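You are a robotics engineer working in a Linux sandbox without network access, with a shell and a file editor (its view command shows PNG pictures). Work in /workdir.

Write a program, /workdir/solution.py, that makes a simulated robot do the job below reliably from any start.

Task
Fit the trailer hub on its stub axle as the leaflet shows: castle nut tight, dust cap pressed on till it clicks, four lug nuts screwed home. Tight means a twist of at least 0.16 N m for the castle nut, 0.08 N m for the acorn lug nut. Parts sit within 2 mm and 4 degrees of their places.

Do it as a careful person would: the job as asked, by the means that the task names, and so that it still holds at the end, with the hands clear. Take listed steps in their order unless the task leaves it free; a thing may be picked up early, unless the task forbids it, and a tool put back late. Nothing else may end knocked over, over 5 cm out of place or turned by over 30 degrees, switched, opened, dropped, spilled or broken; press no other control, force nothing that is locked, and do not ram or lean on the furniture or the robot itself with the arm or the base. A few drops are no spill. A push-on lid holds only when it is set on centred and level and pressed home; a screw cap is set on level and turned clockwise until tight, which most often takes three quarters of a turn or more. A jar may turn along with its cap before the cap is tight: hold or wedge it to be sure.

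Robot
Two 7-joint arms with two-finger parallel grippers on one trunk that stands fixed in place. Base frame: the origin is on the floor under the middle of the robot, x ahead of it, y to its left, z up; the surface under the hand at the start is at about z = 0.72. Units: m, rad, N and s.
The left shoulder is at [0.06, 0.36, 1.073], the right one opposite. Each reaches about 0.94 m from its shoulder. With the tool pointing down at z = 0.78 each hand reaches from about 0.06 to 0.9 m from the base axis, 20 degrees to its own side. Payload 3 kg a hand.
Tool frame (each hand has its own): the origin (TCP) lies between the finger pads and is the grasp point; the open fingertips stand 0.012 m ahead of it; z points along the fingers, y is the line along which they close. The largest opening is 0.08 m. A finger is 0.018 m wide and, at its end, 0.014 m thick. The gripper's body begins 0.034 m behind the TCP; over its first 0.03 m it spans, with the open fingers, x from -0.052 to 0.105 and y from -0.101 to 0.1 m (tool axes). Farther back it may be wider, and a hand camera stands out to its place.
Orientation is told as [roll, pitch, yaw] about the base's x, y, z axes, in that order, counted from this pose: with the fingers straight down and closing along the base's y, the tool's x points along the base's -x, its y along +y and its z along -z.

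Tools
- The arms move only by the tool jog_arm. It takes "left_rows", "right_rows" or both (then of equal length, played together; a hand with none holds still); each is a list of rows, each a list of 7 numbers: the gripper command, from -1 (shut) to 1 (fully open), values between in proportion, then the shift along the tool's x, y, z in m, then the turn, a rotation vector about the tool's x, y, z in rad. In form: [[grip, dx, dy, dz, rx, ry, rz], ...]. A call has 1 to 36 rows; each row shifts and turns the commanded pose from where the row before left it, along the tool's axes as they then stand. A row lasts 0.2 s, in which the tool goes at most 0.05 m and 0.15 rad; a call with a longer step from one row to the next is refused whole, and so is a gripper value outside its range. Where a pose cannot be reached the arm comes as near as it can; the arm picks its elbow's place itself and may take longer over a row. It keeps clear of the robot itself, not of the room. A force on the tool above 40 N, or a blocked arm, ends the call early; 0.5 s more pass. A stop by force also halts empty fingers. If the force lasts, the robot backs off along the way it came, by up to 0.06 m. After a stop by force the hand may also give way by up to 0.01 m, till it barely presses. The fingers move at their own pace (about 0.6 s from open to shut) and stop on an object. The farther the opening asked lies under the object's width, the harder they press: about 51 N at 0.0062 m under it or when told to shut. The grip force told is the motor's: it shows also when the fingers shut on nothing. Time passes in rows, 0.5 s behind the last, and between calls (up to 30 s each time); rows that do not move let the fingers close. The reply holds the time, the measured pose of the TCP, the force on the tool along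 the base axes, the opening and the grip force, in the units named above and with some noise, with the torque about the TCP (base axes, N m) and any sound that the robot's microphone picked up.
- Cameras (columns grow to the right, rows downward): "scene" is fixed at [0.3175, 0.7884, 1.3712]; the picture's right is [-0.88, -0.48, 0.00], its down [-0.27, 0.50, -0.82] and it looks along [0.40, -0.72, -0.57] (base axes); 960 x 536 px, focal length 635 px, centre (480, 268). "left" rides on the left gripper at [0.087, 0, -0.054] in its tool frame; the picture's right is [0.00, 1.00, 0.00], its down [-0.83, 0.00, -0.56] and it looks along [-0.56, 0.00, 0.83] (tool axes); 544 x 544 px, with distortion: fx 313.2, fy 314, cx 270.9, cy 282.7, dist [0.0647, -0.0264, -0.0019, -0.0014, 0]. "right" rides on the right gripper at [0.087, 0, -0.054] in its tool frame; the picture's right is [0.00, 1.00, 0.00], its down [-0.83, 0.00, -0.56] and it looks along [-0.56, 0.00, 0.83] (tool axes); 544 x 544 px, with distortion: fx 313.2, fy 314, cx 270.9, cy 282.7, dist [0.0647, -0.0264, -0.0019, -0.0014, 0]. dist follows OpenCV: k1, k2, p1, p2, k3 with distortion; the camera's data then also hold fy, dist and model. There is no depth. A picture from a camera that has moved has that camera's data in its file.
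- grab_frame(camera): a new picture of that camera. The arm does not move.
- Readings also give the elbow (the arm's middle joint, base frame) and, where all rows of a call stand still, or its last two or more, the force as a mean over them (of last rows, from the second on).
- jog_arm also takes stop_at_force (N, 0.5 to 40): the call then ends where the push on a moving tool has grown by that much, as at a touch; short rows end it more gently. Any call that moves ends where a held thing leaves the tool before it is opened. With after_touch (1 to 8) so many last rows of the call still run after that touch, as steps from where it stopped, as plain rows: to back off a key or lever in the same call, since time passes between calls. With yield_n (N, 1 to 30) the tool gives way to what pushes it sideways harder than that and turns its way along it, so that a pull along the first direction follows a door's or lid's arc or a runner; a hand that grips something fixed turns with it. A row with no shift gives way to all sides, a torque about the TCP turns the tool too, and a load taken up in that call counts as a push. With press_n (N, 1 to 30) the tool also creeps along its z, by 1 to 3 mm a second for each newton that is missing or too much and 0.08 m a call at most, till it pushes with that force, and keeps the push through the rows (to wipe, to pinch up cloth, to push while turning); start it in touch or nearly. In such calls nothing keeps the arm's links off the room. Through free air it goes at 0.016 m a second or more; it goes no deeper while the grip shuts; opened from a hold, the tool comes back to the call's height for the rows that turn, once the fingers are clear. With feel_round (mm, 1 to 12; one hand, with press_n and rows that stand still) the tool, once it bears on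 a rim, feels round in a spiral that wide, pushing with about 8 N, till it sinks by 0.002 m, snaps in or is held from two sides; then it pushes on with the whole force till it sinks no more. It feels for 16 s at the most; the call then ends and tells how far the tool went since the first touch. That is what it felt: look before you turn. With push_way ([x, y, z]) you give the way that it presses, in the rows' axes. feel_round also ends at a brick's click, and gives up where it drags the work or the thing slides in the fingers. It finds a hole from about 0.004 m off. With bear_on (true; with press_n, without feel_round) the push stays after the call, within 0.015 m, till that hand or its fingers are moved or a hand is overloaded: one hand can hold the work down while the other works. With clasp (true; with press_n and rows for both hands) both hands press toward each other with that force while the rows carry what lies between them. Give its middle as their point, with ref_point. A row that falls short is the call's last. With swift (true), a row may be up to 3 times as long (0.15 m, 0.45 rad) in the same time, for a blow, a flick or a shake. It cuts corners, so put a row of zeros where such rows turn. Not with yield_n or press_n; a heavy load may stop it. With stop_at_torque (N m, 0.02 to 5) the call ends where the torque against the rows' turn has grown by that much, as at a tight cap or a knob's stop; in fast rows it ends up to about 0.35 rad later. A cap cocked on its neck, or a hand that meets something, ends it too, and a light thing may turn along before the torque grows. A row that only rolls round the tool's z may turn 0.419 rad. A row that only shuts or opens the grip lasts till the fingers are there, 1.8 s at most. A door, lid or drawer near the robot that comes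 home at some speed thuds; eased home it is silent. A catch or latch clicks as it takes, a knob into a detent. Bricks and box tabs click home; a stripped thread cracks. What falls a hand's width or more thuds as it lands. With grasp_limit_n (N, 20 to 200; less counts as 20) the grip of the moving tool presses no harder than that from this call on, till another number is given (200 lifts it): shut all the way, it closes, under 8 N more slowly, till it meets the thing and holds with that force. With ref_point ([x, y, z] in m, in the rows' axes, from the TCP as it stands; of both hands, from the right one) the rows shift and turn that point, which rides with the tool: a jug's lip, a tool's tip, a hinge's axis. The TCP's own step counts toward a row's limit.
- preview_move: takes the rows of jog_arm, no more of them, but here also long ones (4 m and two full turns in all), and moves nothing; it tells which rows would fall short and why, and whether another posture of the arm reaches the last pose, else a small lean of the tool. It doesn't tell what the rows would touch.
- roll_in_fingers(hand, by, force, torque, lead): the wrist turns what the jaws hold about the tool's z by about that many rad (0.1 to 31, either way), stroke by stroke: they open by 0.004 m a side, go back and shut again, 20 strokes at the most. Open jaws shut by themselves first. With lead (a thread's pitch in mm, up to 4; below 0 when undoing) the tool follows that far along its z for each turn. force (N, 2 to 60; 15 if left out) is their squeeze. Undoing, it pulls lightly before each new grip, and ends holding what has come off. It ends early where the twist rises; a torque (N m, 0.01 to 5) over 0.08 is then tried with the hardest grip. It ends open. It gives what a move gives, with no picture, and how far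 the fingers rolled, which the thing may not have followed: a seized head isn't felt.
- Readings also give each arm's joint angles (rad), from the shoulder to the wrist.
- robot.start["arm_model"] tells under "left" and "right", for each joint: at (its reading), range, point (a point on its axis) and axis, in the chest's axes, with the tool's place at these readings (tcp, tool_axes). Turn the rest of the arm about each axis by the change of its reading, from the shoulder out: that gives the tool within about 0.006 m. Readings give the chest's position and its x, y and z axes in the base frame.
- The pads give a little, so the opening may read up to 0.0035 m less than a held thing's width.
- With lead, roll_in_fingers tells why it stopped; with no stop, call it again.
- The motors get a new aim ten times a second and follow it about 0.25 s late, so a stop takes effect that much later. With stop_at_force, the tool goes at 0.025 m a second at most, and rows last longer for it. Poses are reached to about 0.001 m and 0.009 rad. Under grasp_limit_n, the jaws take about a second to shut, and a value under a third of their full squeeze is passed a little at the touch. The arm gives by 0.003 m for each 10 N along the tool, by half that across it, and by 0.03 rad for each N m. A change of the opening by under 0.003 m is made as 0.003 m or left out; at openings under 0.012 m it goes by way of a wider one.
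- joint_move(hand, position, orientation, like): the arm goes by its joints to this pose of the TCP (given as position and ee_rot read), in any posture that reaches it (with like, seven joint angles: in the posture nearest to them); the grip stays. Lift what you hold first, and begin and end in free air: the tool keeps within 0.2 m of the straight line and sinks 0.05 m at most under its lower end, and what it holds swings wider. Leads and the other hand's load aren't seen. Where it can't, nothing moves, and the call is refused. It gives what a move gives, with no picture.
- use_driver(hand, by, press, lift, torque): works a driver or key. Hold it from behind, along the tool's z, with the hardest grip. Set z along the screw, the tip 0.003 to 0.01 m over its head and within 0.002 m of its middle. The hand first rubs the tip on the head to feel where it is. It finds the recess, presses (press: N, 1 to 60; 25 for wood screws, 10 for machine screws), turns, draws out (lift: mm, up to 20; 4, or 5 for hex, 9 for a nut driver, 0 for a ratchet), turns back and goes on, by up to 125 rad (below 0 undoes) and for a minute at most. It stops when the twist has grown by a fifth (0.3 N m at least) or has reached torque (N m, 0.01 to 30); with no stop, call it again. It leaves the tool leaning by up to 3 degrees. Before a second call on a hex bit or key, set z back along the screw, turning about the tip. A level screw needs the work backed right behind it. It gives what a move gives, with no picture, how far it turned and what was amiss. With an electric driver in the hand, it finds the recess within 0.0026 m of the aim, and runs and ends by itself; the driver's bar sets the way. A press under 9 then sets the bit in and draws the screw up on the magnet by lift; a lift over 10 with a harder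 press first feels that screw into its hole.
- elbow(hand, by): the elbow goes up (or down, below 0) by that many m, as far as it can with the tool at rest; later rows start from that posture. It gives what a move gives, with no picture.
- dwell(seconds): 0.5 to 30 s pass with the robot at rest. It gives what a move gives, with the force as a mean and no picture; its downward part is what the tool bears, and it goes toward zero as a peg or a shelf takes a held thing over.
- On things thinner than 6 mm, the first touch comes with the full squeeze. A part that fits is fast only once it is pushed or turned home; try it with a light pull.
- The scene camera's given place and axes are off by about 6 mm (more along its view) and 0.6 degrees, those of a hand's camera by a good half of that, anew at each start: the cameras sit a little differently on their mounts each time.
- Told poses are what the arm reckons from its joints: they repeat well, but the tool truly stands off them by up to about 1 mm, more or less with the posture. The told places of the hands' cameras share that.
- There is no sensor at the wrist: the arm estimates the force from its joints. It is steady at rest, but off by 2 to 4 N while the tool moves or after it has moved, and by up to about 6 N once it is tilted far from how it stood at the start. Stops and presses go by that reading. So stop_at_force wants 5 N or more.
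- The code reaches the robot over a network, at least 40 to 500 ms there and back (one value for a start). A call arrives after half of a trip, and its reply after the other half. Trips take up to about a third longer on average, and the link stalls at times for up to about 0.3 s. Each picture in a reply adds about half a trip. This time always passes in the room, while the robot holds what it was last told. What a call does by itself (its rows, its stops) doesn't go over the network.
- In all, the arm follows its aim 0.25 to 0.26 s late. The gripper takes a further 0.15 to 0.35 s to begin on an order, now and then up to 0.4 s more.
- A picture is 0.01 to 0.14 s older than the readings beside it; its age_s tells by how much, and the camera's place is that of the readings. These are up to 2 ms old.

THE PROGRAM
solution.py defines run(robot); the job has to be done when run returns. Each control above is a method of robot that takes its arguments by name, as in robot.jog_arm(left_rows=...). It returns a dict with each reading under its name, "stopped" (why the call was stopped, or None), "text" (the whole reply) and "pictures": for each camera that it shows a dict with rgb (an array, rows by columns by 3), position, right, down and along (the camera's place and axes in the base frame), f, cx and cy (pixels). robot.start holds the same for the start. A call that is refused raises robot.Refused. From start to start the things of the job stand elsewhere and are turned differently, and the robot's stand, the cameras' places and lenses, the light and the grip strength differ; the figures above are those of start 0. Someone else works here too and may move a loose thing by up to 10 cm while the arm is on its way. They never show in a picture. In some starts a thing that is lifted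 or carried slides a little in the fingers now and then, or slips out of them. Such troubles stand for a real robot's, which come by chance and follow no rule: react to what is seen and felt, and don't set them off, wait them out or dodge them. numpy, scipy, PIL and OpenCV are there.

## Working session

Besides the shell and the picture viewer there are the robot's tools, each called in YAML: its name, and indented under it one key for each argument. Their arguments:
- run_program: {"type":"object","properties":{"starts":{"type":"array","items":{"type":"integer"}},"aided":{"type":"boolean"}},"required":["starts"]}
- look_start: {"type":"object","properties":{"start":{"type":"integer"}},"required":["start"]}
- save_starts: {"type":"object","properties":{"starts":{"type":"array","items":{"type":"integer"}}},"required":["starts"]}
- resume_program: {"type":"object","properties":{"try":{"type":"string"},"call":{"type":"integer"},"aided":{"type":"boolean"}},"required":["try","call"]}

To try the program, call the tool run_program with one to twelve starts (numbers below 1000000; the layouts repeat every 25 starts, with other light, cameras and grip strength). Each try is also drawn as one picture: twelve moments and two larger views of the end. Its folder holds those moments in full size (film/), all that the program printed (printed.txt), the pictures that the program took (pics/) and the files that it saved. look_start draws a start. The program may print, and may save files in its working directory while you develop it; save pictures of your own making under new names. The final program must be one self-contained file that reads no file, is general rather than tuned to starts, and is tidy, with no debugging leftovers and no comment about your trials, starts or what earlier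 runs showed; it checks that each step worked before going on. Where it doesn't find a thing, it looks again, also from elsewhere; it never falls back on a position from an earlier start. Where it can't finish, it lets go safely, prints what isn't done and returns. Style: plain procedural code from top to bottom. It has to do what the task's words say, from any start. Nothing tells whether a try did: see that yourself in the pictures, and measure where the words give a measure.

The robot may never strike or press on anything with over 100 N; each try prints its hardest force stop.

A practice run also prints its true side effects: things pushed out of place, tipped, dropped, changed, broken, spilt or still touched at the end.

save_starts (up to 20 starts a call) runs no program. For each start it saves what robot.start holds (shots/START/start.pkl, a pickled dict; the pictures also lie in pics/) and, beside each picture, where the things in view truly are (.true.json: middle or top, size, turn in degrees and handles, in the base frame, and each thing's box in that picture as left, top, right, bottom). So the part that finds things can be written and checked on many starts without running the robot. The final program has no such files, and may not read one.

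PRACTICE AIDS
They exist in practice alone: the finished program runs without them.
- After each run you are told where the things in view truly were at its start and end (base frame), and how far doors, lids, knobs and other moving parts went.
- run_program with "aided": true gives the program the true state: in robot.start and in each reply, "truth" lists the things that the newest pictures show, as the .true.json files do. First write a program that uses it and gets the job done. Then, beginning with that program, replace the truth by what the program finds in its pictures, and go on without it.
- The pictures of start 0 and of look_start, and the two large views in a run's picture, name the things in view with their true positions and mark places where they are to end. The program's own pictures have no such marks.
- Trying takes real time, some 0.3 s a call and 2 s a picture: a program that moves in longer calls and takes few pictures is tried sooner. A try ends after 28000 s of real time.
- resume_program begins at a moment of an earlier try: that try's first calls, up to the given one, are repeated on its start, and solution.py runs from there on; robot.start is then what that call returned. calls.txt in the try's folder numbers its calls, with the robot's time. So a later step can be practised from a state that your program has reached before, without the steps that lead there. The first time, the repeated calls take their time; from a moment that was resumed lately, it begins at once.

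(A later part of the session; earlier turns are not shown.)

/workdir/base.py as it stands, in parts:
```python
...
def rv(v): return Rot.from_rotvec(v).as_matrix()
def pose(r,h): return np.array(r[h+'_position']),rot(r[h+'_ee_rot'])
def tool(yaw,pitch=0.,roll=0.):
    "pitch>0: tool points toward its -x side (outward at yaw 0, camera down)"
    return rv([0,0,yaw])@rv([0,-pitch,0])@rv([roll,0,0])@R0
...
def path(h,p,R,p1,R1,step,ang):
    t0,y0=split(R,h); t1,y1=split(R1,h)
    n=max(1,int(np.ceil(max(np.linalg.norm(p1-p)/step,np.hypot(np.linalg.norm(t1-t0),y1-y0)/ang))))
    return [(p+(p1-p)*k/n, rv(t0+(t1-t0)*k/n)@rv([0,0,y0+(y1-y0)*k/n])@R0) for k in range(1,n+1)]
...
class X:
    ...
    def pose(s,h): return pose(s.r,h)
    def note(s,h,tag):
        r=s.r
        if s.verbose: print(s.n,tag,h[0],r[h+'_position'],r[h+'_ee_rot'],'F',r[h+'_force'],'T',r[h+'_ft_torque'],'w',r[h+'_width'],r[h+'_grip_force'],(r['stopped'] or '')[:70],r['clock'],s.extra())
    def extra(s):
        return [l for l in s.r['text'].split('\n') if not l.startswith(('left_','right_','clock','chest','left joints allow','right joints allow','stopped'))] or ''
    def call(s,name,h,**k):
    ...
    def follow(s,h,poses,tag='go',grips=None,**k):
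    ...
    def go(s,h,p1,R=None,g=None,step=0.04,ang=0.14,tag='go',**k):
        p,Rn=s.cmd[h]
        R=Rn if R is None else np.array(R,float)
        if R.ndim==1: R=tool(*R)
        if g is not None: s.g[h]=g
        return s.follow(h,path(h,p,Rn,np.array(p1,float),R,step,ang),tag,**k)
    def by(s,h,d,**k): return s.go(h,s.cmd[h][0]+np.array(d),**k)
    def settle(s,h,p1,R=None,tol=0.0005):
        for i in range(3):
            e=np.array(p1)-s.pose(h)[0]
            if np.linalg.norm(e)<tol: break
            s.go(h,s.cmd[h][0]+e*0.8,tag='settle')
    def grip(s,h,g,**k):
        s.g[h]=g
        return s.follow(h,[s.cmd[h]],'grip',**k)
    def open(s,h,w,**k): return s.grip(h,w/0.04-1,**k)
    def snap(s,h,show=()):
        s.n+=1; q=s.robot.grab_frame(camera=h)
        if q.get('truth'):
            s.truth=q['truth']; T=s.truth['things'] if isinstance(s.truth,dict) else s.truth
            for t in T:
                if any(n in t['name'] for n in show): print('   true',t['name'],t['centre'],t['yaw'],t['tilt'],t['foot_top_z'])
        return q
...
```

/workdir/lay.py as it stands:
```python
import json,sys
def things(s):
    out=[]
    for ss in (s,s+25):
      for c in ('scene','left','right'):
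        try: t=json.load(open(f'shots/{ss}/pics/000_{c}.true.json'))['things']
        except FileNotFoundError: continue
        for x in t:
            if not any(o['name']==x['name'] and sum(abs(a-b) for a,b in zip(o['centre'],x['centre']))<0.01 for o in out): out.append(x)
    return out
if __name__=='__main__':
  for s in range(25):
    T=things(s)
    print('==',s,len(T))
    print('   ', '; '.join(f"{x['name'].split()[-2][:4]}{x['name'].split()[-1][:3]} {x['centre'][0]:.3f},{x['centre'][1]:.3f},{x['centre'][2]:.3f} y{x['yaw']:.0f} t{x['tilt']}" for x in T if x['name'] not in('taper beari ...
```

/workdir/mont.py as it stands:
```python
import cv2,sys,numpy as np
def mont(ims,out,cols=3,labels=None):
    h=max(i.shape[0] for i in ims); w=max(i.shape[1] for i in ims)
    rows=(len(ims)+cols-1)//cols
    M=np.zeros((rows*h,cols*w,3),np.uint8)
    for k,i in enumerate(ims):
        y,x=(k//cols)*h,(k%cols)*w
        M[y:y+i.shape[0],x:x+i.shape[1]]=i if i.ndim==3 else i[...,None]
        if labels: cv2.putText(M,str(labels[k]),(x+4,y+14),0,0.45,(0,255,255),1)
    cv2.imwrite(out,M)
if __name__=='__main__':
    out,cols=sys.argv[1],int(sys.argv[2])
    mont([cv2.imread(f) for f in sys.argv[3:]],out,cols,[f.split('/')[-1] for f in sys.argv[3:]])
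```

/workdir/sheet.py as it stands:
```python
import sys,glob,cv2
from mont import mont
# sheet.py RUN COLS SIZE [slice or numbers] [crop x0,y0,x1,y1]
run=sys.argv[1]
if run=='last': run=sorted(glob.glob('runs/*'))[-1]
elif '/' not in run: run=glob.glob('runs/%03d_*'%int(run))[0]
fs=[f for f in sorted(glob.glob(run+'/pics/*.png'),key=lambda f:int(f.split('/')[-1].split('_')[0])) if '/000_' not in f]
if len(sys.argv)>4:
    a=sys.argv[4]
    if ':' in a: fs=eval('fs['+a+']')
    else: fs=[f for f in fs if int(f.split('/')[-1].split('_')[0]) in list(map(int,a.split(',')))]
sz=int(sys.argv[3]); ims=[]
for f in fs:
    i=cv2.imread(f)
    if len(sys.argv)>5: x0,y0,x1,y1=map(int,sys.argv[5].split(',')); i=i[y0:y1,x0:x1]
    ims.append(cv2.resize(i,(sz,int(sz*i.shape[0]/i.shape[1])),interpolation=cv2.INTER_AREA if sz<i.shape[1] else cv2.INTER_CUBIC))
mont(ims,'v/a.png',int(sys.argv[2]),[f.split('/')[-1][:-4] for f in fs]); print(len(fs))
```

```bash
cd /workdir; tail -2 runs/007_start30/calls.txt; cat > solution.py <<'E'
import sys
sys.path.insert(0,'/workdir')
from base import *
def run(robot):
    t0=time.time()
    x=X(robot); h='left'
    o=np.array([0.0008,0.0006,0.0006])
    A=np.array([0.765,0.17,0])+o
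    x.g[h]=0.15
    x.go(h,A+[0,0,0.862],[-np.pi,0,0])
    for st in range(3):
        x.go(h,A+[0,0,0.862],[np.pi/3,0,0],g=0.15,ang=0.4); x.grip(h,-1,grasp_limit_n=40)
        for k in range(1,9):
            r=x.go(h,A+[0,0,0.862],[np.pi/3-k*np.pi/6,0,0],ang=0.14,stop_at_torque=0.4)
            if r['stopped']: break
        x.snap(h,show=['castle','alloy'])
        if r['stopped']:
            print(r['stopped'])
            for k in range(3):
                x.go(h,x.cmd[h][0],rv([0,0,-0.01])@x.cmd[h][1])
            x.snap(h,show=['castle','alloy'])
            break
        x.grip(h,0.15)
    x.grip(h,0.15); x.snap(h,show=['castle','alloy'])
    x.go(h,A+[0,0,0.92]); 
    p=np.array([0.601,0.107,0.757])+o
    x.go(h,[p[0],p[1],0.92],[0,0,0],g=1); x.go(h,p+[0,0,0.03]); x.go(h,p,step=0.01); x.settle(h,p)
    x.grip(h,-1,grasp_limit_n=20); x.by(h,[0,0,0.02],step=0.005); x.snap(h,show=['cap']); x.go(h,[p[0],p[1],0.92])
    x.go(h,A+[0,0,0.92]); x.go(h,A+[0,0,0.895]); x.settle(h,A+[0,0,0.895]); x.snap(h,show=['cap'])
    x.go(h,A+[0,0,0.85],step=0.003,stop_at_force=7,tag='down'); x.snap(h,show=['cap','alloy'])
    x.grip(h,1); x.go(h,A+[0,0,0.90]); x.snap(h,show=['cap','alloy']); x.grip(h,-1)
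    x.go(h,A+[0,0,0.87],step=0.003,stop_at_force=7,tag='down')
    for k in range(14):
        r=x.by(h,[0,0,-0.0012])
        if r['stopped'] or r['left_force'][2]>34: break
    x.snap(h,show=['cap','alloy'])
    x.go(h,A+[0,0,0.92]); x.snap(h,show=['cap','alloy'])
    # spin the hub by its barrel
    x.go(h,A+[0,0,0.92],[0,0,0],g=1); x.go(h,A+[0,0,0.836],step=0.02,stop_at_force=8); x.grip(h,-1,grasp_limit_n=20)
    for k in range(1,4): x.go(h,x.cmd[h][0],[0.1*k,0,0],ang=0.03,stop_at_torque=0.4); x.snap(h,show=['cap','alloy'])
    x.grip(h,1); x.go(h,A+[0,0,0.92]); x.snap(h,show=['cap','alloy']); x.go(h,A+[-0.05,0,0.92])
    print('real',time.time()-t0)
E
```

```text
154 276.1 s roll_in_fingers
155 276.2 s grab_frame
```

resume_program:
  try: "007_start30"
  call: 154
  aided: true

```text
start 30: the program ran to its end; ended at 360 s after 72 calls; force stops 1, the hardest at 40 N; side effects: none; picture: runs/008_start30/film.png
truly, at the start (base frame, m): grease seal middle [0.66, 0.335, 0.743], turned -90.0 degrees; taper bearing middle [0.66, 0.415, 0.747], turned -90.0 degrees; taper bearing middle [0.66, 0.005, 0.747], turned -90.0 degrees; alloy trailer hub middle [0.787, 0.359, 0.77], turned -48.0 degrees; spindle washer middle [0.66, -0.075, 0.741], turned -90.0 degrees; castle nut middle [0.895, -0.093, 0.739], turned 89.0 degrees; dust cap middle [0.601, 0.107, 0.75], turned 30.0 degrees; acorn lug nut middle [0.715, -0.116, 0.742], turned 1.0 degrees; acorn lug nut middle [0.685, -0.171, 0.742], turned 146.0 degrees; acorn lug nut middle [0.87, 0.014, 0.742], turned -131.0 degrees; acorn lug nut middle [0.604, -0.12, 0.742], turned -161.0 degrees; stub axle middle [0.765, 0.17, 0.795], turned -90.0 degrees; trailer hub board middle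 [0.755, 0.17, 0.734], turned -90.0 degrees
truly, at the end (base frame, m): alloy trailer hub middle [0.765, 0.17, 0.801], turned -35.0 degrees; dust cap middle [0.766, 0.17, 0.85], turned 47.0 degrees; acorn lug nut middle [0.716, -0.116, 0.742], turned 1.0 degrees; acorn lug nut middle [0.685, -0.171, 0.742], turned 146.0 degrees; acorn lug nut middle [0.871, 0.014, 0.742], turned -131.0 degrees; acorn lug nut middle [0.604, -0.121, 0.742], turned -161.0 degrees; stub axle middle [0.765, 0.17, 0.795], turned -90.0 degrees; trailer hub board middle [0.755, 0.17, 0.734], turned -90.0 degrees; trailer hub leaflet middle [1.08, 0.144, 0.853], turned -85.0 degrees
63, 0.17, 0.8801] [0.0, -0.003, 0.003] F [-5.0, 2.0, 26.7] T [0.05, 0.56, -0.15] w 0.0 0.1  342.7 ['stops so far: 1, the hardest at 40 N']
   true alloy trailer hub [0.765, 0.17, 0.801] -46.0 1 [0.762, 0.84]
   true dust cap [0.766, 0.17, 0.85] 30.0 1 [0.831, 0.868]
58 go l [0.7646, 0.1707, 0.9196] [-0.002, 0.0, 0.004] F [1.1, -0.3, -0.4] T [0.0, 0.3, 0.01] w 0.0 0.1  343.9 ['stops so far: 1, the hardest at 40 N']
   true alloy trailer hub [0.765, 0.17, 0.801] -46.0 1 [0.762, 0.84]
   true dust cap [0.766, 0.17, 0.85] 30.0 1 [0.832, 0.868]
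60 go l [0.7653, 0.1705, 0.9202] [-0.002, 0.0, 0.004] F [1.1, -0.4, -0.3] T [0.05, 0.35, -0.07] w 0.08 0.1  345.3 ['stops so far: 1, the hardest at 40 N']
61 go l [0.7655, 0.1704, 0.8357] [-0.002, 0.0, 0.004] F [-0.4, -0.2, 1.1] T [0.07, 0.19, -0.05] w 0.08 0.1  349.2 ['stops so far: 1, the hardest at 40 N']
62 grip l [0.7653, 0.1703, 0.8365] [-0.002, 0.0, 0.004] F [-0.4, -0.4, 0.8] T [0.09, 0.2, -0.04] w 0.0576 20.7  351.2 ['stops so far: 1, the hardest at 40 N']
63 go l [0.7652, 0.1706, 0.8366] [-0.002, -0.002, 0.099] F [-0.5, -0.3, 0.7] T [0.06, 0.16, -0.22] w 0.0576 20.4  353.4 ['stops so far: 1, the hardest at 40 N']
   true alloy trailer hub [0.765, 0.17, 0.801] -43.0 1 [0.762, 0.84]
   true dust cap [0.766, 0.17, 0.85] 36.0 1 [0.832, 0.868]
65 go l [0.7651, 0.1704, 0.8366] [0.0, -0.003, 0.197] F [-1.0, 0.0, 0.7] T [-0.15, -0.02, -0.22] w 0.0576 20.5  354.9 ['stops so far: 1, the hardest at 40 N']
   true alloy trailer hub [0.765, 0.17, 0.801] -39.0 1 [0.762, 0.84]
   true dust cap [0.766, 0.17, 0.85] 42.0 1 [0.832, 0.868]
67 go l [0.765, 0.1702, 0.8366] [0.0, -0.002, 0.299] F [-1.4, 0.3, 1.4] T [-0.11, 0.04, -0.2] w 0.0576 20.8  356.4 ['stops so far: 1, the hardest at 40 N']
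   true alloy trailer hub [0.765, 0.17, 0.801] -35.0 1 [0.763, 0.84]
   true dust cap [0.766, 0.17, 0.85] 47.0 1 [0.832, 0.868]
69 grip l [0.765, 0.1702, 0.8366] [0.0, -0.002, 0.299] F [-0.4, -0.3, 1.0] T [-0.05, 0.08, -0.09] w 0.0796 0.1  357.9 ['stops so far: 1, the hardest at 40 N']
70 go l [0.7657, 0.1705, 0.9207] [0.0, -0.002, 0.299] F [1.6, 1.4, -2.0] T [-0.16, 0.15, -0.1] w 0.0796 0.1  359.1 ['stops so far: 1, the hardest at 40 N']
   true alloy trailer hub [0.765, 0.17, 0.801] -35.0 1 [0.763, 0.84]
   true dust cap [0.766, 0.17, 0.85] 47.0 1 [0.832, 0.868]
72 go l [0.7153, 0.1709, 0.9195] [-0.002, -0.004, 0.3] F [1.2, 0.7, -1.2] T [-0.08, 0.26, -0.07] w 0.0796 0.0  360.2 ['stops so far: 1, the hardest at 40 N']
real 179.81020259857178
```

```bash
cd /workdir; D=$(ls -d runs/* | tail -1); echo $D; cat $D/printed.txt | sed "s/'stops so far: 1, the hardest at 40 N'//" | cut -c1-220
```

```text
runs/008_start30
1 go l [0.7657, 0.17, 0.8625] [-0.007, -0.005, -3.138] F [0.6, 1.3, -0.2] T [-0.22, 0.19, -0.09] w 0.0453 0.1  276.9 []
2 go l [0.7657, 0.1701, 0.8621] [0.007, 0.002, 1.054] F [-0.4, 0.8, 0.0] T [-0.17, 0.16, 0.02] w 0.0453 0.0  279.6 []
3 grip l [0.7655, 0.1704, 0.8621] [0.01, 0.004, 1.049] F [-0.9, 1.5, 0.3] T [-0.13, 0.3, 0.05] w 0.0294 41.4  281.3 []
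4 go l [0.7654, 0.1704, 0.862] [0.011, 0.002, 0.522] F [0.1, -0.1, 0.0] T [0.02, -0.01, -0.08] w 0.0294 40.8  282.7 []
5 go l [0.7654, 0.1706, 0.8616] [0.007, 0.002, 0.0] F [-1.3, -0.2, 0.7] T [0.2, 0.18, -0.11] w 0.0294 40.8  284.1 []
6 go l [0.7654, 0.1706, 0.8615] [0.007, 0.003, -0.525] F [-0.4, -0.3, 0.3] T [0.2, -0.15, 0.02] w 0.0294 41.2  285.6 []
7 go l [0.7654, 0.1707, 0.8613] [0.005, 0.005, -1.047] F [-0.3, -1.0, 0.4] T [0.21, 0.27, 0.01] w 0.0294 41.6  287.1 []
8 go l [0.7655, 0.1707, 0.8611] [0.002, 0.004, -1.571] F [-1.7, 0.3, 1.0] T [0.14, -0.17, -0.08] w 0.0294 41.1  288.5 []
9 go l [0.7655, 0.1707, 0.861] [0.0, 0.0, -2.093] F [-2.0, -0.1, 0.4] T [-0.1, -0.14, 0.02] w 0.0294 41.3  290.3 []
10 go l [0.7656, 0.1707, 0.8608] [-0.002, 0.0, -2.616] F [1.4, -0.7, 0.0] T [0.17, 0.31, -0.01] w 0.0294 41.3  292.4 []
11 go l [0.766, 0.1707, 0.861] [-0.002, -0.002, -2.983] F [0.5, -0.5, 0.6] T [0.04, 0.17, 0.05] w 0.0294 40.8 stopped in row 4 (left hand): the torque grew by the amount asked; the 293.9 []
   true alloy trailer hub [0.765, 0.17, 0.801] -46.0 1 [0.762, 0.841]
   true castle nut [0.765, 0.17, 0.853] -110.0 0 [0.846, 0.861]
stopped in row 4 (left hand): the torque grew by the amount asked; the commanded pose is now the measured one
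13 go l [0.766, 0.1707, 0.861] [-0.003, -0.002, -2.983] F [-0.3, -0.4, 2.6] T [0.05, 0.21, 0.26] w 0.0294 41.0  295.6 []
14 go l [0.766, 0.1707, 0.861] [-0.003, -0.002, -2.983] F [-0.2, -0.6, 3.2] T [0.04, 0.2, 0.45] w 0.0294 41.3  296.3 []
15 go l [0.766, 0.1707, 0.861] [-0.002, -0.002, -2.983] F [-0.3, -1.0, 3.2] T [0.07, 0.21, 0.81] w 0.0294 41.5  297.1 []
   true alloy trailer hub [0.765, 0.17, 0.801] -46.0 1 [0.762, 0.841]
   true castle nut [0.765, 0.17, 0.853] -110.0 0 [0.846, 0.861]
17 grip l [0.7661, 0.1708, 0.8596] [-0.003, -0.002, -3.009] F [0.4, -0.6, 0.3] T [0.03, 0.16, -0.04] w 0.0464 0.1  298.4 []
   true alloy trailer hub [0.765, 0.17, 0.801] -46.0 1 [0.762, 0.841]
   true castle nut [0.765, 0.17, 0.853] -110.0 0 [0.846, 0.861]
19 go l [0.7654, 0.1705, 0.9191] [-0.002, -0.002, -3.009] F [0.6, -0.4, -0.4] T [0.07, 0.15, -0.06] w 0.0464 0.1  299.6 []
20 go l [0.602, 0.1067, 0.9203] [-0.002, -0.002, 0.009] F [1.0, -0.4, 1.4] T [-0.08, 0.25, -0.09] w 0.08 0.0  304.5 []
21 go l [0.6023, 0.1068, 0.7875] [-0.002, 0.0, 0.003] F [-0.1, -1.4, -0.3] T [0.19, 0.13, -0.07] w 0.08 0.2  305.9 []
22 go l [0.602, 0.1071, 0.7578] [-0.004, -0.002, 0.003] F [1.0, -0.3, 1.3] T [0.07, 0.27, -0.07] w 0.08 0.1  307.3 []
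23 settle l [0.602, 0.1071, 0.7572] [-0.002, 0.0, 0.003] F [0.8, -0.4, 1.1] T [0.09, 0.23, -0.02] w 0.08 0.1  308.1 []
24 settle l [0.6016, 0.1081, 0.757] [-0.002, 0.0, 0.003] F [1.4, -0.7, 0.6] T [0.08, 0.23, -0.06] w 0.08 0.0  308.9 []
25 settle l [0.602, 0.1069, 0.7581] [-0.002, 0.0, 0.003] F [1.0, -0.5, -0.3] T [0.04, 0.32, -0.12] w 0.08 0.1  309.6 []
26 grip l [0.6016, 0.1074, 0.7581] [-0.002, 0.0, 0.003] F [1.1, -0.4, -0.3] T [0.02, 0.37, -0.06] w 0.0572 20.9  311.6 []
27 go l [0.6017, 0.107, 0.7778] [-0.004, -0.002, 0.003] F [0.7, -0.7, -2.4] T [0.02, 0.29, -0.17] w 0.0572 20.3  313.2 []
   true dust cap [0.601, 0.107, 0.769] 30.0 0 [0.751, 0.787]
29 go l [0.6008, 0.107, 0.9195] [-0.002, 0.0, 0.003] F [0.6, -2.2, -0.8] T [0.15, 0.19, -0.01] w 0.0572 20.3  314.7 []
30 go l [0.7649, 0.1711, 0.9204] [-0.004, 0.0, 0.003] F [0.1, -1.0, -0.3] T [0.08, 0.15, -0.12] w 0.0572 20.8  316.3 []
31 go l [0.7652, 0.1706, 0.8955] [-0.004, -0.002, 0.003] F [0.0, 0.4, -1.4] T [-0.04, 0.25, -0.08] w 0.0572 20.6  317.1 []
32 settle l [0.7658, 0.1711, 0.8949] [-0.002, 0.0, 0.003] F [-0.3, 0.2, -1.5] T [-0.04, 0.16, -0.07] w 0.0572 20.9  317.9 []
33 settle l [0.7664, 0.1702, 0.8956] [-0.002, -0.002, 0.003] F [-0.1, 0.9, -2.4] T [-0.08, 0.21, -0.12] w 0.0572 20.9  318.6 []
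34 settle l [0.765, 0.1706, 0.896] [-0.002, -0.002, 0.003] F [0.6, 0.0, -2.1] T [-0.06, 0.17, -0.07] w 0.0572 20.8  319.4 []
   true dust cap [0.765, 0.17, 0.887] 30.0 0 [0.87, 0.905]
36 down l [0.766, 0.1707, 0.8597] [-0.002, 0.0, 0.003] F [0.1, -1.3, 2.0] T [0.03, 0.2, 0.04] w 0.0572 21.0 stopped in row 14 (left hand): the force on the tool changed by as muc 323.0 []
   true alloy trailer hub [0.765, 0.17, 0.801] -46.0 1 [0.762, 0.84]
   true dust cap [0.765, 0.17, 0.851] 30.0 1 [0.833, 0.869]
38 grip l [0.7659, 0.1707, 0.8596] [-0.002, 0.0, 0.003] F [0.1, -1.2, 0.9] T [0.01, 0.18, 0.04] w 0.08 0.1  324.3 []
39 go l [0.7652, 0.1704, 0.9005] [-0.002, 0.0, 0.003] F [0.0, -1.6, -0.2] T [0.21, 0.13, -0.01] w 0.08 0.1  325.3 []
   true alloy trailer hub [0.765, 0.17, 0.801] -46.0 1 [0.762, 0.84]
   true dust cap [0.766, 0.17, 0.851] 30.0 1 [0.833, 0.869]
41 grip l [0.7652, 0.1705, 0.9005] [-0.002, 0.0, 0.003] F [-0.1, -1.6, 0.2] T [0.18, 0.14, -0.03] w 0.0 0.7  329.4 []
42 down l [0.7655, 0.1704, 0.8816] [-0.002, 0.0, 0.003] F [0.8, 0.1, 1.2] T [-0.07, 0.24, -0.08] w 0.0 0.8 stopped in row 9 (left hand): the force on the tool changed by as much 331.8 []
43 go l [0.7655, 0.1704, 0.8816] [-0.002, 0.0, 0.003] F [0.6, 0.1, 2.6] T [-0.06, 0.26, -0.08] w 0.0 0.4  332.6 []
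44 go l [0.7656, 0.1704, 0.8815] [-0.002, 0.0, 0.003] F [0.4, 0.3, 4.4] T [-0.06, 0.27, -0.08] w 0.0 0.8  333.4 []
45 go l [0.7656, 0.1702, 0.8815] [-0.002, -0.002, 0.003] F [0.8, 1.0, 7.3] T [-0.03, 0.29, -0.1] w 0.0 1.0  334.1 []
46 go l [0.7656, 0.1703, 0.8814] [-0.002, -0.002, 0.003] F [0.2, -0.4, 8.6] T [-0.06, 0.3, -0.1] w 0.0 0.8  334.9 []
47 go l [0.7657, 0.1702, 0.8814] [-0.002, -0.002, 0.003] F [0.0, 1.5, 10.4] T [-0.01, 0.33, -0.11] w 0.0 0.8  335.7 []
48 go l [0.7658, 0.1704, 0.8814] [-0.002, -0.002, 0.003] F [-0.8, 0.0, 12.0] T [-0.05, 0.35, -0.09] w 0.0 0.3  336.5 []
49 go l [0.7657, 0.1704, 0.8813] [-0.002, -0.003, 0.003] F [0.1, 0.4, 13.4] T [-0.03, 0.35, -0.15] w 0.0 0.5  337.3 []
50 go l [0.766, 0.1702, 0.8813] [-0.002, -0.003, 0.003] F [-1.3, 1.2, 17.1] T [0.03, 0.43, -0.12] w 0.0 0.5  338.1 []
51 go l [0.7659, 0.1702, 0.8812] [-0.002, -0.003, 0.003] F [-1.6, 1.0, 18.3] T [0.03, 0.42, -0.13] w 0.0 0.6  338.8 []
52 go l [0.766, 0.17, 0.8802] [-0.002, -0.003, 0.003] F [-1.2, 1.1, 18.8] T [0.02, 0.42, -0.14] w 0.0 0.8  339.6 ['heard: snap', ]
53 go l [0.7661, 0.17, 0.8802] [0.0, -0.003, 0.003] F [-1.9, 1.2, 20.1] T [0.03, 0.45, -0.14] w 0.0 0.7  340.4 []
54 go l [0.7662, 0.17, 0.8802] [0.0, -0.003, 0.003] F [-3.0, 1.5, 21.8] T [0.03, 0.48, -0.14] w 0.0 1.0  341.2 []
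55 go l [0.7662, 0.17, 0.8802] [0.0, -0.003, 0.003] F [-3.6, 1.7, 23.6] T [0.03, 0.51, -0.14] w 0.0 0.9  342.0 []
56 go l [0.7663, 0.17, 0.8801] [0.0, -0.003, 0.003] F [-5.0, 2.0, 26.7] T [0.05, 0.56, -0.15] w 0.0 0.1  342.7 []
   true alloy trailer hub [0.765, 0.17, 0.801] -46.0 1 [0.762, 0.84]
   true dust cap [0.766, 0.17, 0.85] 30.0 1 [0.831, 0.868]
58 go l [0.7646, 0.1707, 0.9196] [-0.002, 0.0, 0.004] F [1.1, -0.3, -0.4] T [0.0, 0.3, 0.01] w 0.0 0.1  343.9 []
   true alloy trailer hub [0.765, 0.17, 0.801] -46.0 1 [0.762, 0.84]
   true dust cap [0.766, 0.17, 0.85] 30.0 1 [0.832, 0.868]
60 go l [0.7653, 0.1705, 0.9202] [-0.002, 0.0, 0.004] F [1.1, -0.4, -0.3] T [0.05, 0.35, -0.07] w 0.08 0.1  345.3 []
61 go l [0.7655, 0.1704, 0.8357] [-0.002, 0.0, 0.004] F [-0.4, -0.2, 1.1] T [0.07, 0.19, -0.05] w 0.08 0.1  349.2 []
62 grip l [0.7653, 0.1703, 0.8365] [-0.002, 0.0, 0.004] F [-0.4, -0.4, 0.8] T [0.09, 0.2, -0.04] w 0.0576 20.7  351.2 []
63 go l [0.7652, 0.1706, 0.8366] [-0.002, -0.002, 0.099] F [-0.5, -0.3, 0.7] T [0.06, 0.16, -0.22] w 0.0576 20.4  353.4 []
   true alloy trailer hub [0.765, 0.17, 0.801] -43.0 1 [0.762, 0.84]
   true dust cap [0.766, 0.17, 0.85] 36.0 1 [0.832, 0.868]
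65 go l [0.7651, 0.1704, 0.8366] [0.0, -0.003, 0.197] F [-1.0, 0.0, 0.7] T [-0.15, -0.02, -0.22] w 0.0576 20.5  354.9 []
   true alloy trailer hub [0.765, 0.17, 0.801] -39.0 1 [0.762, 0.84]
   true dust cap [0.766, 0.17, 0.85] 42.0 1 [0.832, 0.868]
67 go l [0.765, 0.1702, 0.8366] [0.0, -0.002, 0.299] F [-1.4, 0.3, 1.4] T [-0.11, 0.04, -0.2] w 0.0576 20.8  356.4 []
   true alloy trailer hub [0.765, 0.17, 0.801] -35.0 1 [0.763, 0.84]
   true dust cap [0.766, 0.17, 0.85] 47.0 1 [0.832, 0.868]
69 grip l [0.765, 0.1702, 0.8366] [0.0, -0.002, 0.299] F [-0.4, -0.3, 1.0] T [-0.05, 0.08, -0.09] w 0.0796 0.1  357.9 []
70 go l [0.7657, 0.1705, 0.9207] [0.0, -0.002, 0.299] F [1.6, 1.4, -2.0] T [-0.16, 0.15, -0.1] w 0.0796 0.1  359.1 []
   true alloy trailer hub [0.765, 0.17, 0.801] -35.0 1 [0.763, 0.84]
   true dust cap [0.766, 0.17, 0.85] 47.0 1 [0.832, 0.868]
72 go l [0.7153, 0.1709, 0.9195] [-0.002, -0.004, 0.3] F [1.2, 0.7, -1.2] T [-0.08, 0.26, -0.07] w 0.0796 0.0  360.2 []
real 179.81020259857178
```

```bash
cd /workdir
tail -1 runs/008_start30/calls.txt; sed -i "s/if not l.startswith(('left_'/if not l.startswith(('stops so far','left_'/" base.py; cat > solution.py <<'E'
import sys
sys.path.insert(0,'/workdir')
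from base import *
def run(robot):
    t0=time.time()
    x=X(robot); h='left'; x.verbose=False
    o=np.array([0.0008,0.0006,0.0006]); D=np.radians
    def true(name,near):
        T=x.truth['things'] if isinstance(x.truth,dict) else x.truth
        return min([t for t in T if name in t['name']],key=lambda t:np.linalg.norm(np.array(t['centre'])-near))
    p=np.array([0.604,-0.121,0.7465])+o
    x.go(h,[p[0],p[1],0.92],[D(-71),0,0],g=0); x.go(h,p+[0,0,0.02]); x.go(h,p,step=0.01)
    x.grip(h,-1,grasp_limit_n=25); x.note(h,'grip'); x.by(h,[0,0,0.04],step=0.02); x.snap(h)
    q=np.array([0.63,0.25,0.7475]); x.go(h,q+[0,0,0.04],[D(20),0,0]); x.go(h,q,step=0.01); x.open(h,0.04); x.by(h,[0,0,0.06]); x.snap(h)
    t=true('lug',q); print(t); a=D(t['yaw']-90); d=np.array([np.cos(a),np.sin(a),0])
    c=np.array([*t['centre'][:2],0.7425])+o; p=c+0.002*d+[0,0,0.0055]; R=tool(a,-D(45))
    x.go(h,p+[0,0,0.06],R); x.go(h,p+[0,0,0.02]); x.go(h,p,step=0.005,stop_at_force=8); x.note(h,'at'); x.snap(h)
    x.grip(h,-1,grasp_limit_n=40); x.note(h,'grip'); pm,Rm=x.pose(h); off=Rm.T@(c-pm); off[1]=0; print('off',off)
    x.by(h,[0,0,0.06],step=0.02); x.snap(h)
    S=np.array([0.765+0.0508*np.cos(D(190)),0.17+0.0508*np.sin(D(190)),0.8145])+o
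    def at(z,phi): 
        R=tool(D(10+phi),D(45)); return S+[0,0,z+0.014]-R@off,R
    x.go(h,[0.65,0.2,0.88]); x.go(h,[0.66,0.17,0.88],at(0,30)[1]); x.go(h,*at(0.02,30)); x.snap(h); print(true('lug',S))
    x.go(h,*at(0.004,30)); x.settle(h,at(0.004,30)[0]); x.snap(h); x.verbose=True
    x.by(h,[0,0,-0.02],step=0.002,stop_at_force=6); x.snap(h); print(true('lug',S))
    z=x.pose(h)[0][2]-at(0,30)[0][2]; print('z',z)
    x.follow(h,[at(z-0.001,phi) for phi in np.linspace(30,-30,9)[1:]]); x.snap(h); print(true('lug',S),true('alloy',S))
    x.open(h,0.031); x.snap(h); print(true('lug',S))
    print('real',time.time()-t0)
E
```

```text
226 360.2 s jog_arm
```

resume_program:
  try: "008_start30"
  call: 226
  aided: true

```text
start 30: the program crashed; ended at 398 s after 30 calls; force stops 0; side effects: none; picture: runs/009_start30/film.png
truly, at the start (base frame, m): grease seal middle [0.66, 0.335, 0.743], turned -90.0 degrees; taper bearing middle [0.66, 0.415, 0.747], turned -90.0 degrees; taper bearing middle [0.66, 0.005, 0.747], turned -90.0 degrees; alloy trailer hub middle [0.787, 0.359, 0.77], turned -48.0 degrees; spindle washer middle [0.66, -0.075, 0.741], turned -90.0 degrees; castle nut middle [0.895, -0.093, 0.739], turned 89.0 degrees; dust cap middle [0.601, 0.107, 0.75], turned 30.0 degrees; acorn lug nut middle [0.715, -0.116, 0.742], turned 1.0 degrees; acorn lug nut middle [0.685, -0.171, 0.742], turned 146.0 degrees; acorn lug nut middle [0.87, 0.014, 0.742], turned -131.0 degrees; acorn lug nut middle [0.604, -0.12, 0.742], turned -161.0 degrees; stub axle middle [0.765, 0.17, 0.795], turned -90.0 degrees; trailer hub board middle [0.755, 0.17, 0.734], turned -90.0 degrees
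truly, at the end (base frame, m): alloy trailer hub middle [0.765, 0.17, 0.801], turned -33.0 degrees; dust cap middle [0.766, 0.17, 0.85], turned 52.0 degrees; acorn lug nut middle [0.716, -0.116, 0.742], turned 1.0 degrees; acorn lug nut middle [0.685, -0.171, 0.742], turned 146.0 degrees; acorn lug nut middle [0.871, 0.014, 0.742], turned -131.0 degrees; acorn lug nut middle [0.631, 0.135, 0.746], turned 13.0 degrees; stub axle middle [0.765, 0.17, 0.795], turned -90.0 degrees; trailer hub board middle [0.755, 0.17, 0.734], turned -90.0 degrees; trailer hub leaflet middle [1.08, 0.144, 0.853], turned -85.0 degrees
{'name': 'acorn lug nut', 'centre': [0.629, 0.25, 0.742], 'size': [0.024, 0.021, 0.028], 'yaw': -70.0, 'tilt': 90, 'foot_top_z': [0.732, 0.753]}
off [-0.002   0.      0.0068]
{'name': 'acorn lug nut', 'centre': [0.631, 0.135, 0.746], 'size': [0.024, 0.021, 0.028], 'yaw': 13.0, 'tilt': 0, 'foot_top_z': [0.732, 0.76]}
28 go l [0.6889, 0.1738, 0.8312] [0.783, -0.035, -1.07] F [0.2, -0.3, 2.6] T [-0.11, 0.43, -0.02] w 0.0 30.5  397.6 
{'name': 'acorn lug nut', 'centre': [0.631, 0.135, 0.746], 'size': [0.024, 0.021, 0.028], 'yaw': 13.0, 'tilt': 0, 'foot_top_z': [0.732, 0.76]}
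z -0.0012998436280182712
Traceback (most recent call last):
  File "solution.py", line 27, in run
    x.follow(h,[at(z-0.001,phi) for phi in np.linspace(30,-30,9)[1:]]); x.snap(h); print(true('lug',S),true('alloy',S))
    ~~~~~~~~^^^^^^^^^^^^^^^^^^^^^^^^^^^^^^^^^^^^^^^^^^^^^^^^^^^^^^^^^^
  File "/workdir/base.py", line 42, in follow
    s.n+=1; s.r=s.robot.jog_arm(**{h+'_rows':rows},**k)
                ~~~~~~~~~~~~~~~^^^^^^^^^^^^^^^^^^^^^^^^
Refused: row 1 steps farther than a row can; nothing moved
```

```bash
cd /workdir; python3 sheet.py last 5 340 : 72,144,472,544
```

```text
7
```

View /workdir/v/a.png

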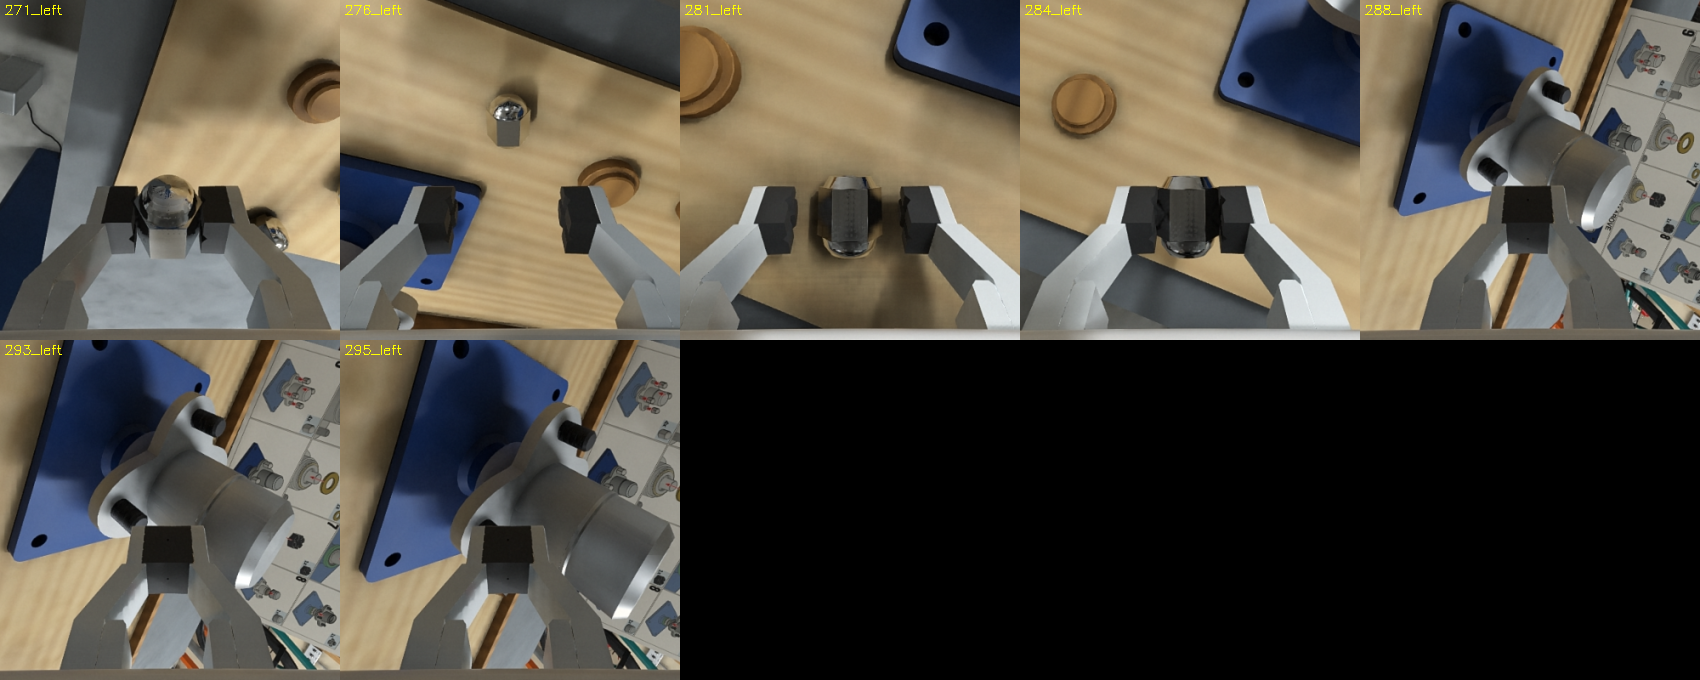

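```bash
cd /workdir; sed -n '243,256p' runs/009_start30/calls.txt | tr '\n' ';'; cat > solution.py <<'E'
import sys
sys.path.insert(0,'/workdir')
from base import *
def run(robot):
    t0=time.time()
    x=X(robot); h='left'
    o=np.array([0.0008,0.0006,0.0006]); D=np.radians
    def true(name,near):
        T=x.truth['things'] if isinstance(x.truth,dict) else x.truth
        return min([t for t in T if name in t['name']],key=lambda t:np.linalg.norm(np.array(t['centre'])-near))
    off=np.array([-0.002,0,0.0068]); print(x.r['left_joint angles'])
    S=np.array([0.765+0.0508*np.cos(D(190)),0.17+0.0508*np.sin(D(190)),0.8145])+o
    def at(z,phi): 
        R=tool(D(10+phi),D(45)); return S+[0,0,z+0.014]-R@off,R
    x.go(h,[0.65,0.2,0.88]); print(x.r['left_joint angles']); x.go(h,[0.66,0.17,0.88],at(0,30)[1]); print(x.r['left_joint angles'],x.r['stopped']); x.go(h,*at(0.02,30)); x.snap(h); print(true('lug',S))
    x.go(h,*at(0.004,30)); x.settle(h,at(0.004,30)[0]); x.snap(h); x.verbose=True
    x.by(h,[0,0,-0.02],step=0.002,stop_at_force=6); x.snap(h); print(true('lug',S))
    z=x.pose(h)[0][2]-at(0,30)[0][2]; print('z',z)
    x.follow(h,[at(z-0.001,phi) for phi in np.linspace(30,-30,9)[1:]]); x.snap(h); print(true('lug',S),true('alloy',S))
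    x.open(h,0.031); x.snap(h); print(true('lug',S))
    print('real',time.time()-t0)
E
```

```text
243 386.1 s jog_arm;244 386.2 s grab_frame;245 387.7 s jog_arm;246 389.6 s jog_arm;247 391.4 s jog_arm;248 391.5 s grab_frame;249 392.3 s jog_arm;250 393.1 s jog_arm;251 393.9 s jog_arm;252 394.7 s jog_arm;253 394.8 s grab_frame;254 397.6 s jog_arm;255 397.7 s grab_frame;
```

View /workdir/runs/009_start30/film.png

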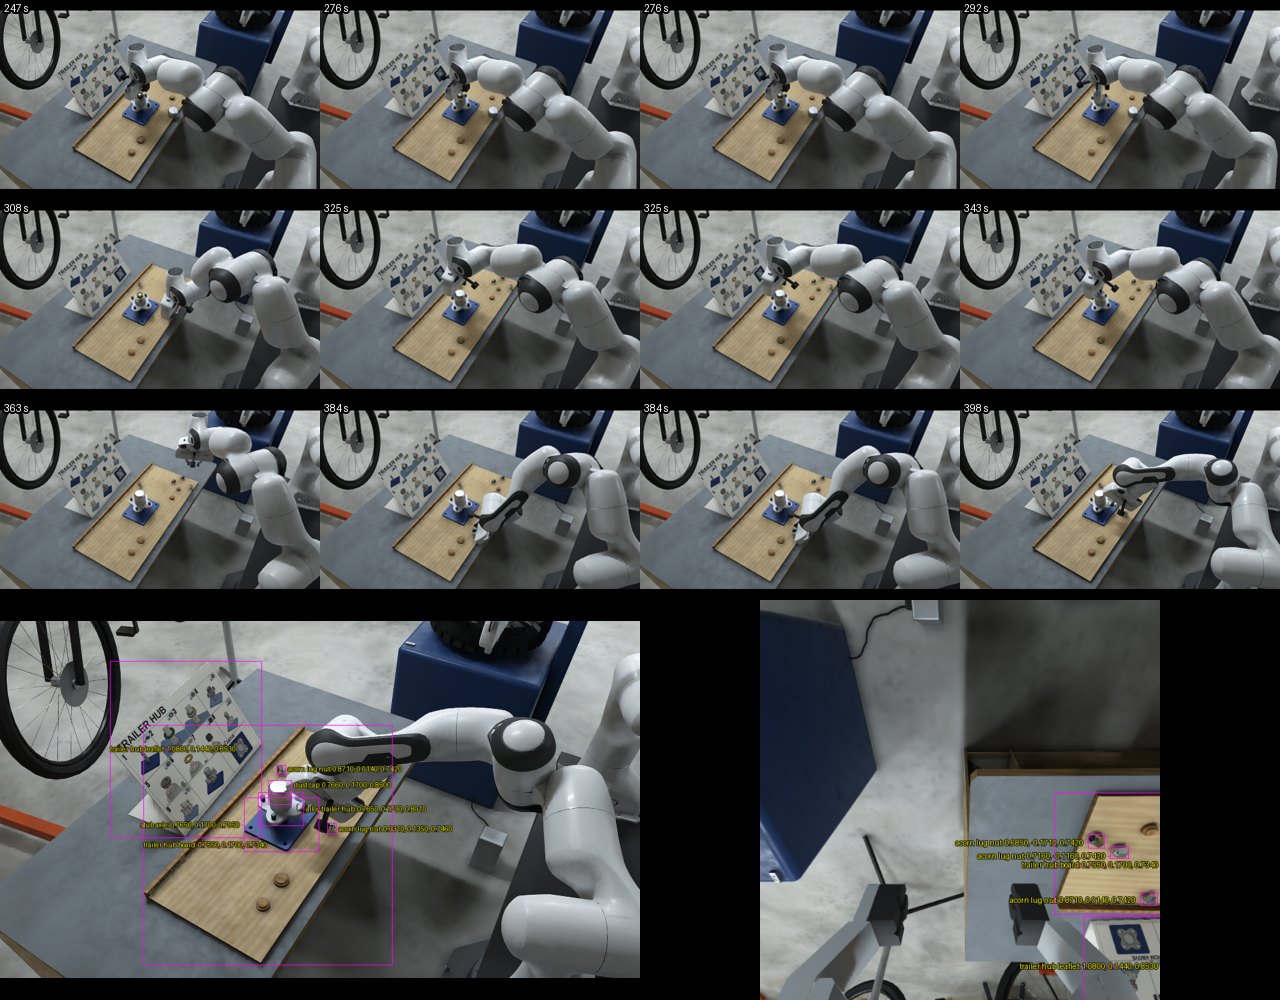

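resume_program:
  try: "009_start30"
  call: 243
  aided: true

```text
start 30: the program ran to its end; ended at 401 s after 12 calls; force stops 0; side effects: none; picture: runs/010_start30/film.png
truly, at the start (base frame, m): grease seal middle [0.66, 0.335, 0.743], turned -90.0 degrees; taper bearing middle [0.66, 0.415, 0.747], turned -90.0 degrees; taper bearing middle [0.66, 0.005, 0.747], turned -90.0 degrees; alloy trailer hub middle [0.787, 0.359, 0.77], turned -48.0 degrees; spindle washer middle [0.66, -0.075, 0.741], turned -90.0 degrees; castle nut middle [0.895, -0.093, 0.739], turned 89.0 degrees; dust cap middle [0.601, 0.107, 0.75], turned 30.0 degrees; acorn lug nut middle [0.715, -0.116, 0.742], turned 1.0 degrees; acorn lug nut middle [0.685, -0.171, 0.742], turned 146.0 degrees; acorn lug nut middle [0.87, 0.014, 0.742], turned -131.0 degrees; acorn lug nut middle [0.604, -0.12, 0.742], turned -161.0 degrees; stub axle middle [0.765, 0.17, 0.795], turned -90.0 degrees; trailer hub board middle [0.755, 0.17, 0.734], turned -90.0 degrees
truly, at the end (base frame, m): alloy trailer hub middle [0.765, 0.17, 0.801], turned -32.0 degrees; dust cap middle [0.765, 0.17, 0.85], turned 53.0 degrees; acorn lug nut middle [0.716, -0.116, 0.742], turned 1.0 degrees; acorn lug nut middle [0.685, -0.171, 0.742], turned 146.0 degrees; acorn lug nut middle [0.871, 0.014, 0.742], turned -131.0 degrees; acorn lug nut middle [0.568, 0.26, 0.73], turned 72.0 degrees; stub axle middle [0.765, 0.17, 0.795], turned -90.0 degrees; trailer hub board middle [0.755, 0.17, 0.734], turned -90.0 degrees; trailer hub leaflet middle [1.08, 0.144, 0.853], turned -85.0 degrees
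[0.925, 0.681, -0.744, 2.077, -2.18, 0.108, -0.199]
1 go l [0.6493, 0.201, 0.8801] [-0.014, 0.775, -2.801] F [-0.6, 1.5, 0.6] T [-0.05, 0.21, -0.22] w 0.0 30.6  387.6 
[1.171, 0.646, -0.991, 2.157, -1.368, 0.005, -0.977]
2 go l [0.6601, 0.1692, 0.8798] [-0.002, -0.783, 0.703] F [-0.5, 1.8, -0.3] T [-0.22, 0.21, -0.15] w 0.0 30.0  393.4 
[1.487, 0.946, -1.094, 2.14, 0.127, 0.276, 1.293] None
3 go l [0.711, 0.1575, 0.8524] [0.003, -0.784, 0.7] F [-0.3, 0.7, 0.9] T [-0.23, 0.33, -0.06] w 0.0 30.7  394.4 
{'name': 'acorn lug nut', 'centre': [0.568, 0.26, 0.73], 'size': [0.024, 0.021, 0.028], 'yaw': 72.0, 'tilt': 90, 'foot_top_z': [0.715, 0.746]}
5 go l [0.7108, 0.1578, 0.8366] [0.002, -0.783, 0.698] F [-0.1, -0.1, 1.6] T [-0.09, 0.27, -0.05] w 0.0 29.9  395.3 
7 go l [0.7104, 0.1572, 0.8298] [0.002, -0.783, 0.698] F [0.4, -0.4, 1.8] T [-0.02, 0.38, 0.05] w 0.0 30.3 stopped in row 6 (left hand): the force on the tool changed by as much 397.2 
{'name': 'acorn lug nut', 'centre': [0.568, 0.26, 0.73], 'size': [0.024, 0.021, 0.028], 'yaw': 72.0, 'tilt': 90, 'foot_top_z': [0.715, 0.746]}
z -0.0026941125496955376
9 go l [0.71, 0.1644, 0.8294] [-0.002, -0.789, -0.349] F [1.1, -1.4, 2.7] T [0.14, 0.31, -0.13] w 0.0 30.4  399.7 
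{'name': 'acorn lug nut', 'centre': [0.568, 0.26, 0.73], 'size': [0.024, 0.021, 0.028], 'yaw': 72.0, 'tilt': 90, 'foot_top_z': [0.715, 0.746]} {'name': 'alloy trailer hub', 'centre': [0.765, 0.17, 0.801], 'size': [0.101, 0.101, 0.076], 'yaw': -33.0, 'tilt': 0, 'foot_top_z': [0.763, 0.839]}
11 grip l [0.7096, 0.1642, 0.8289] [-0.002, -0.789, -0.349] F [1.3, -0.2, 0.6] T [0.2, 0.27, -0.14] w 0.031 0.0  401.0 
{'name': 'acorn lug nut', 'centre': [0.568, 0.26, 0.73], 'size': [0.024, 0.021, 0.028], 'yaw': 72.0, 'tilt': 90, 'foot_top_z': [0.715, 0.746]}
real 18.72391676902771
```

```bash
cd /workdir; head -12 $(ls -d runs/* | tail -1)/printed.txt | cut -c1-420
```

```text
[0.925, 0.681, -0.744, 2.077, -2.18, 0.108, -0.199]
1 go l [0.6493, 0.201, 0.8801] [-0.014, 0.775, -2.801] F [-0.6, 1.5, 0.6] T [-0.05, 0.21, -0.22] w 0.0 30.6  387.6 
[1.171, 0.646, -0.991, 2.157, -1.368, 0.005, -0.977]
2 go l [0.6601, 0.1692, 0.8798] [-0.002, -0.783, 0.703] F [-0.5, 1.8, -0.3] T [-0.22, 0.21, -0.15] w 0.0 30.0  393.4 
[1.487, 0.946, -1.094, 2.14, 0.127, 0.276, 1.293] None
3 go l [0.711, 0.1575, 0.8524] [0.003, -0.784, 0.7] F [-0.3, 0.7, 0.9] T [-0.23, 0.33, -0.06] w 0.0 30.7  394.4 
{'name': 'acorn lug nut', 'centre': [0.568, 0.26, 0.73], 'size': [0.024, 0.021, 0.028], 'yaw': 72.0, 'tilt': 90, 'foot_top_z': [0.715, 0.746]}
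5 go l [0.7108, 0.1578, 0.8366] [0.002, -0.783, 0.698] F [-0.1, -0.1, 1.6] T [-0.09, 0.27, -0.05] w 0.0 29.9  395.3 
7 go l [0.7104, 0.1572, 0.8298] [0.002, -0.783, 0.698] F [0.4, -0.4, 1.8] T [-0.02, 0.38, 0.05] w 0.0 30.3 stopped in row 6 (left hand): the force on the tool changed by as much 397.2 
{'name': 'acorn lug nut', 'centre': [0.568, 0.26, 0.73], 'size': [0.024, 0.021, 0.028], 'yaw': 72.0, 'tilt': 90, 'foot_top_z': [0.715, 0.746]}
z -0.0026941125496955376
9 go l [0.71, 0.1644, 0.8294] [-0.002, -0.789, -0.349] F [1.1, -1.4, 2.7] T [0.14, 0.31, -0.13] w 0.0 30.4  399.7 
```

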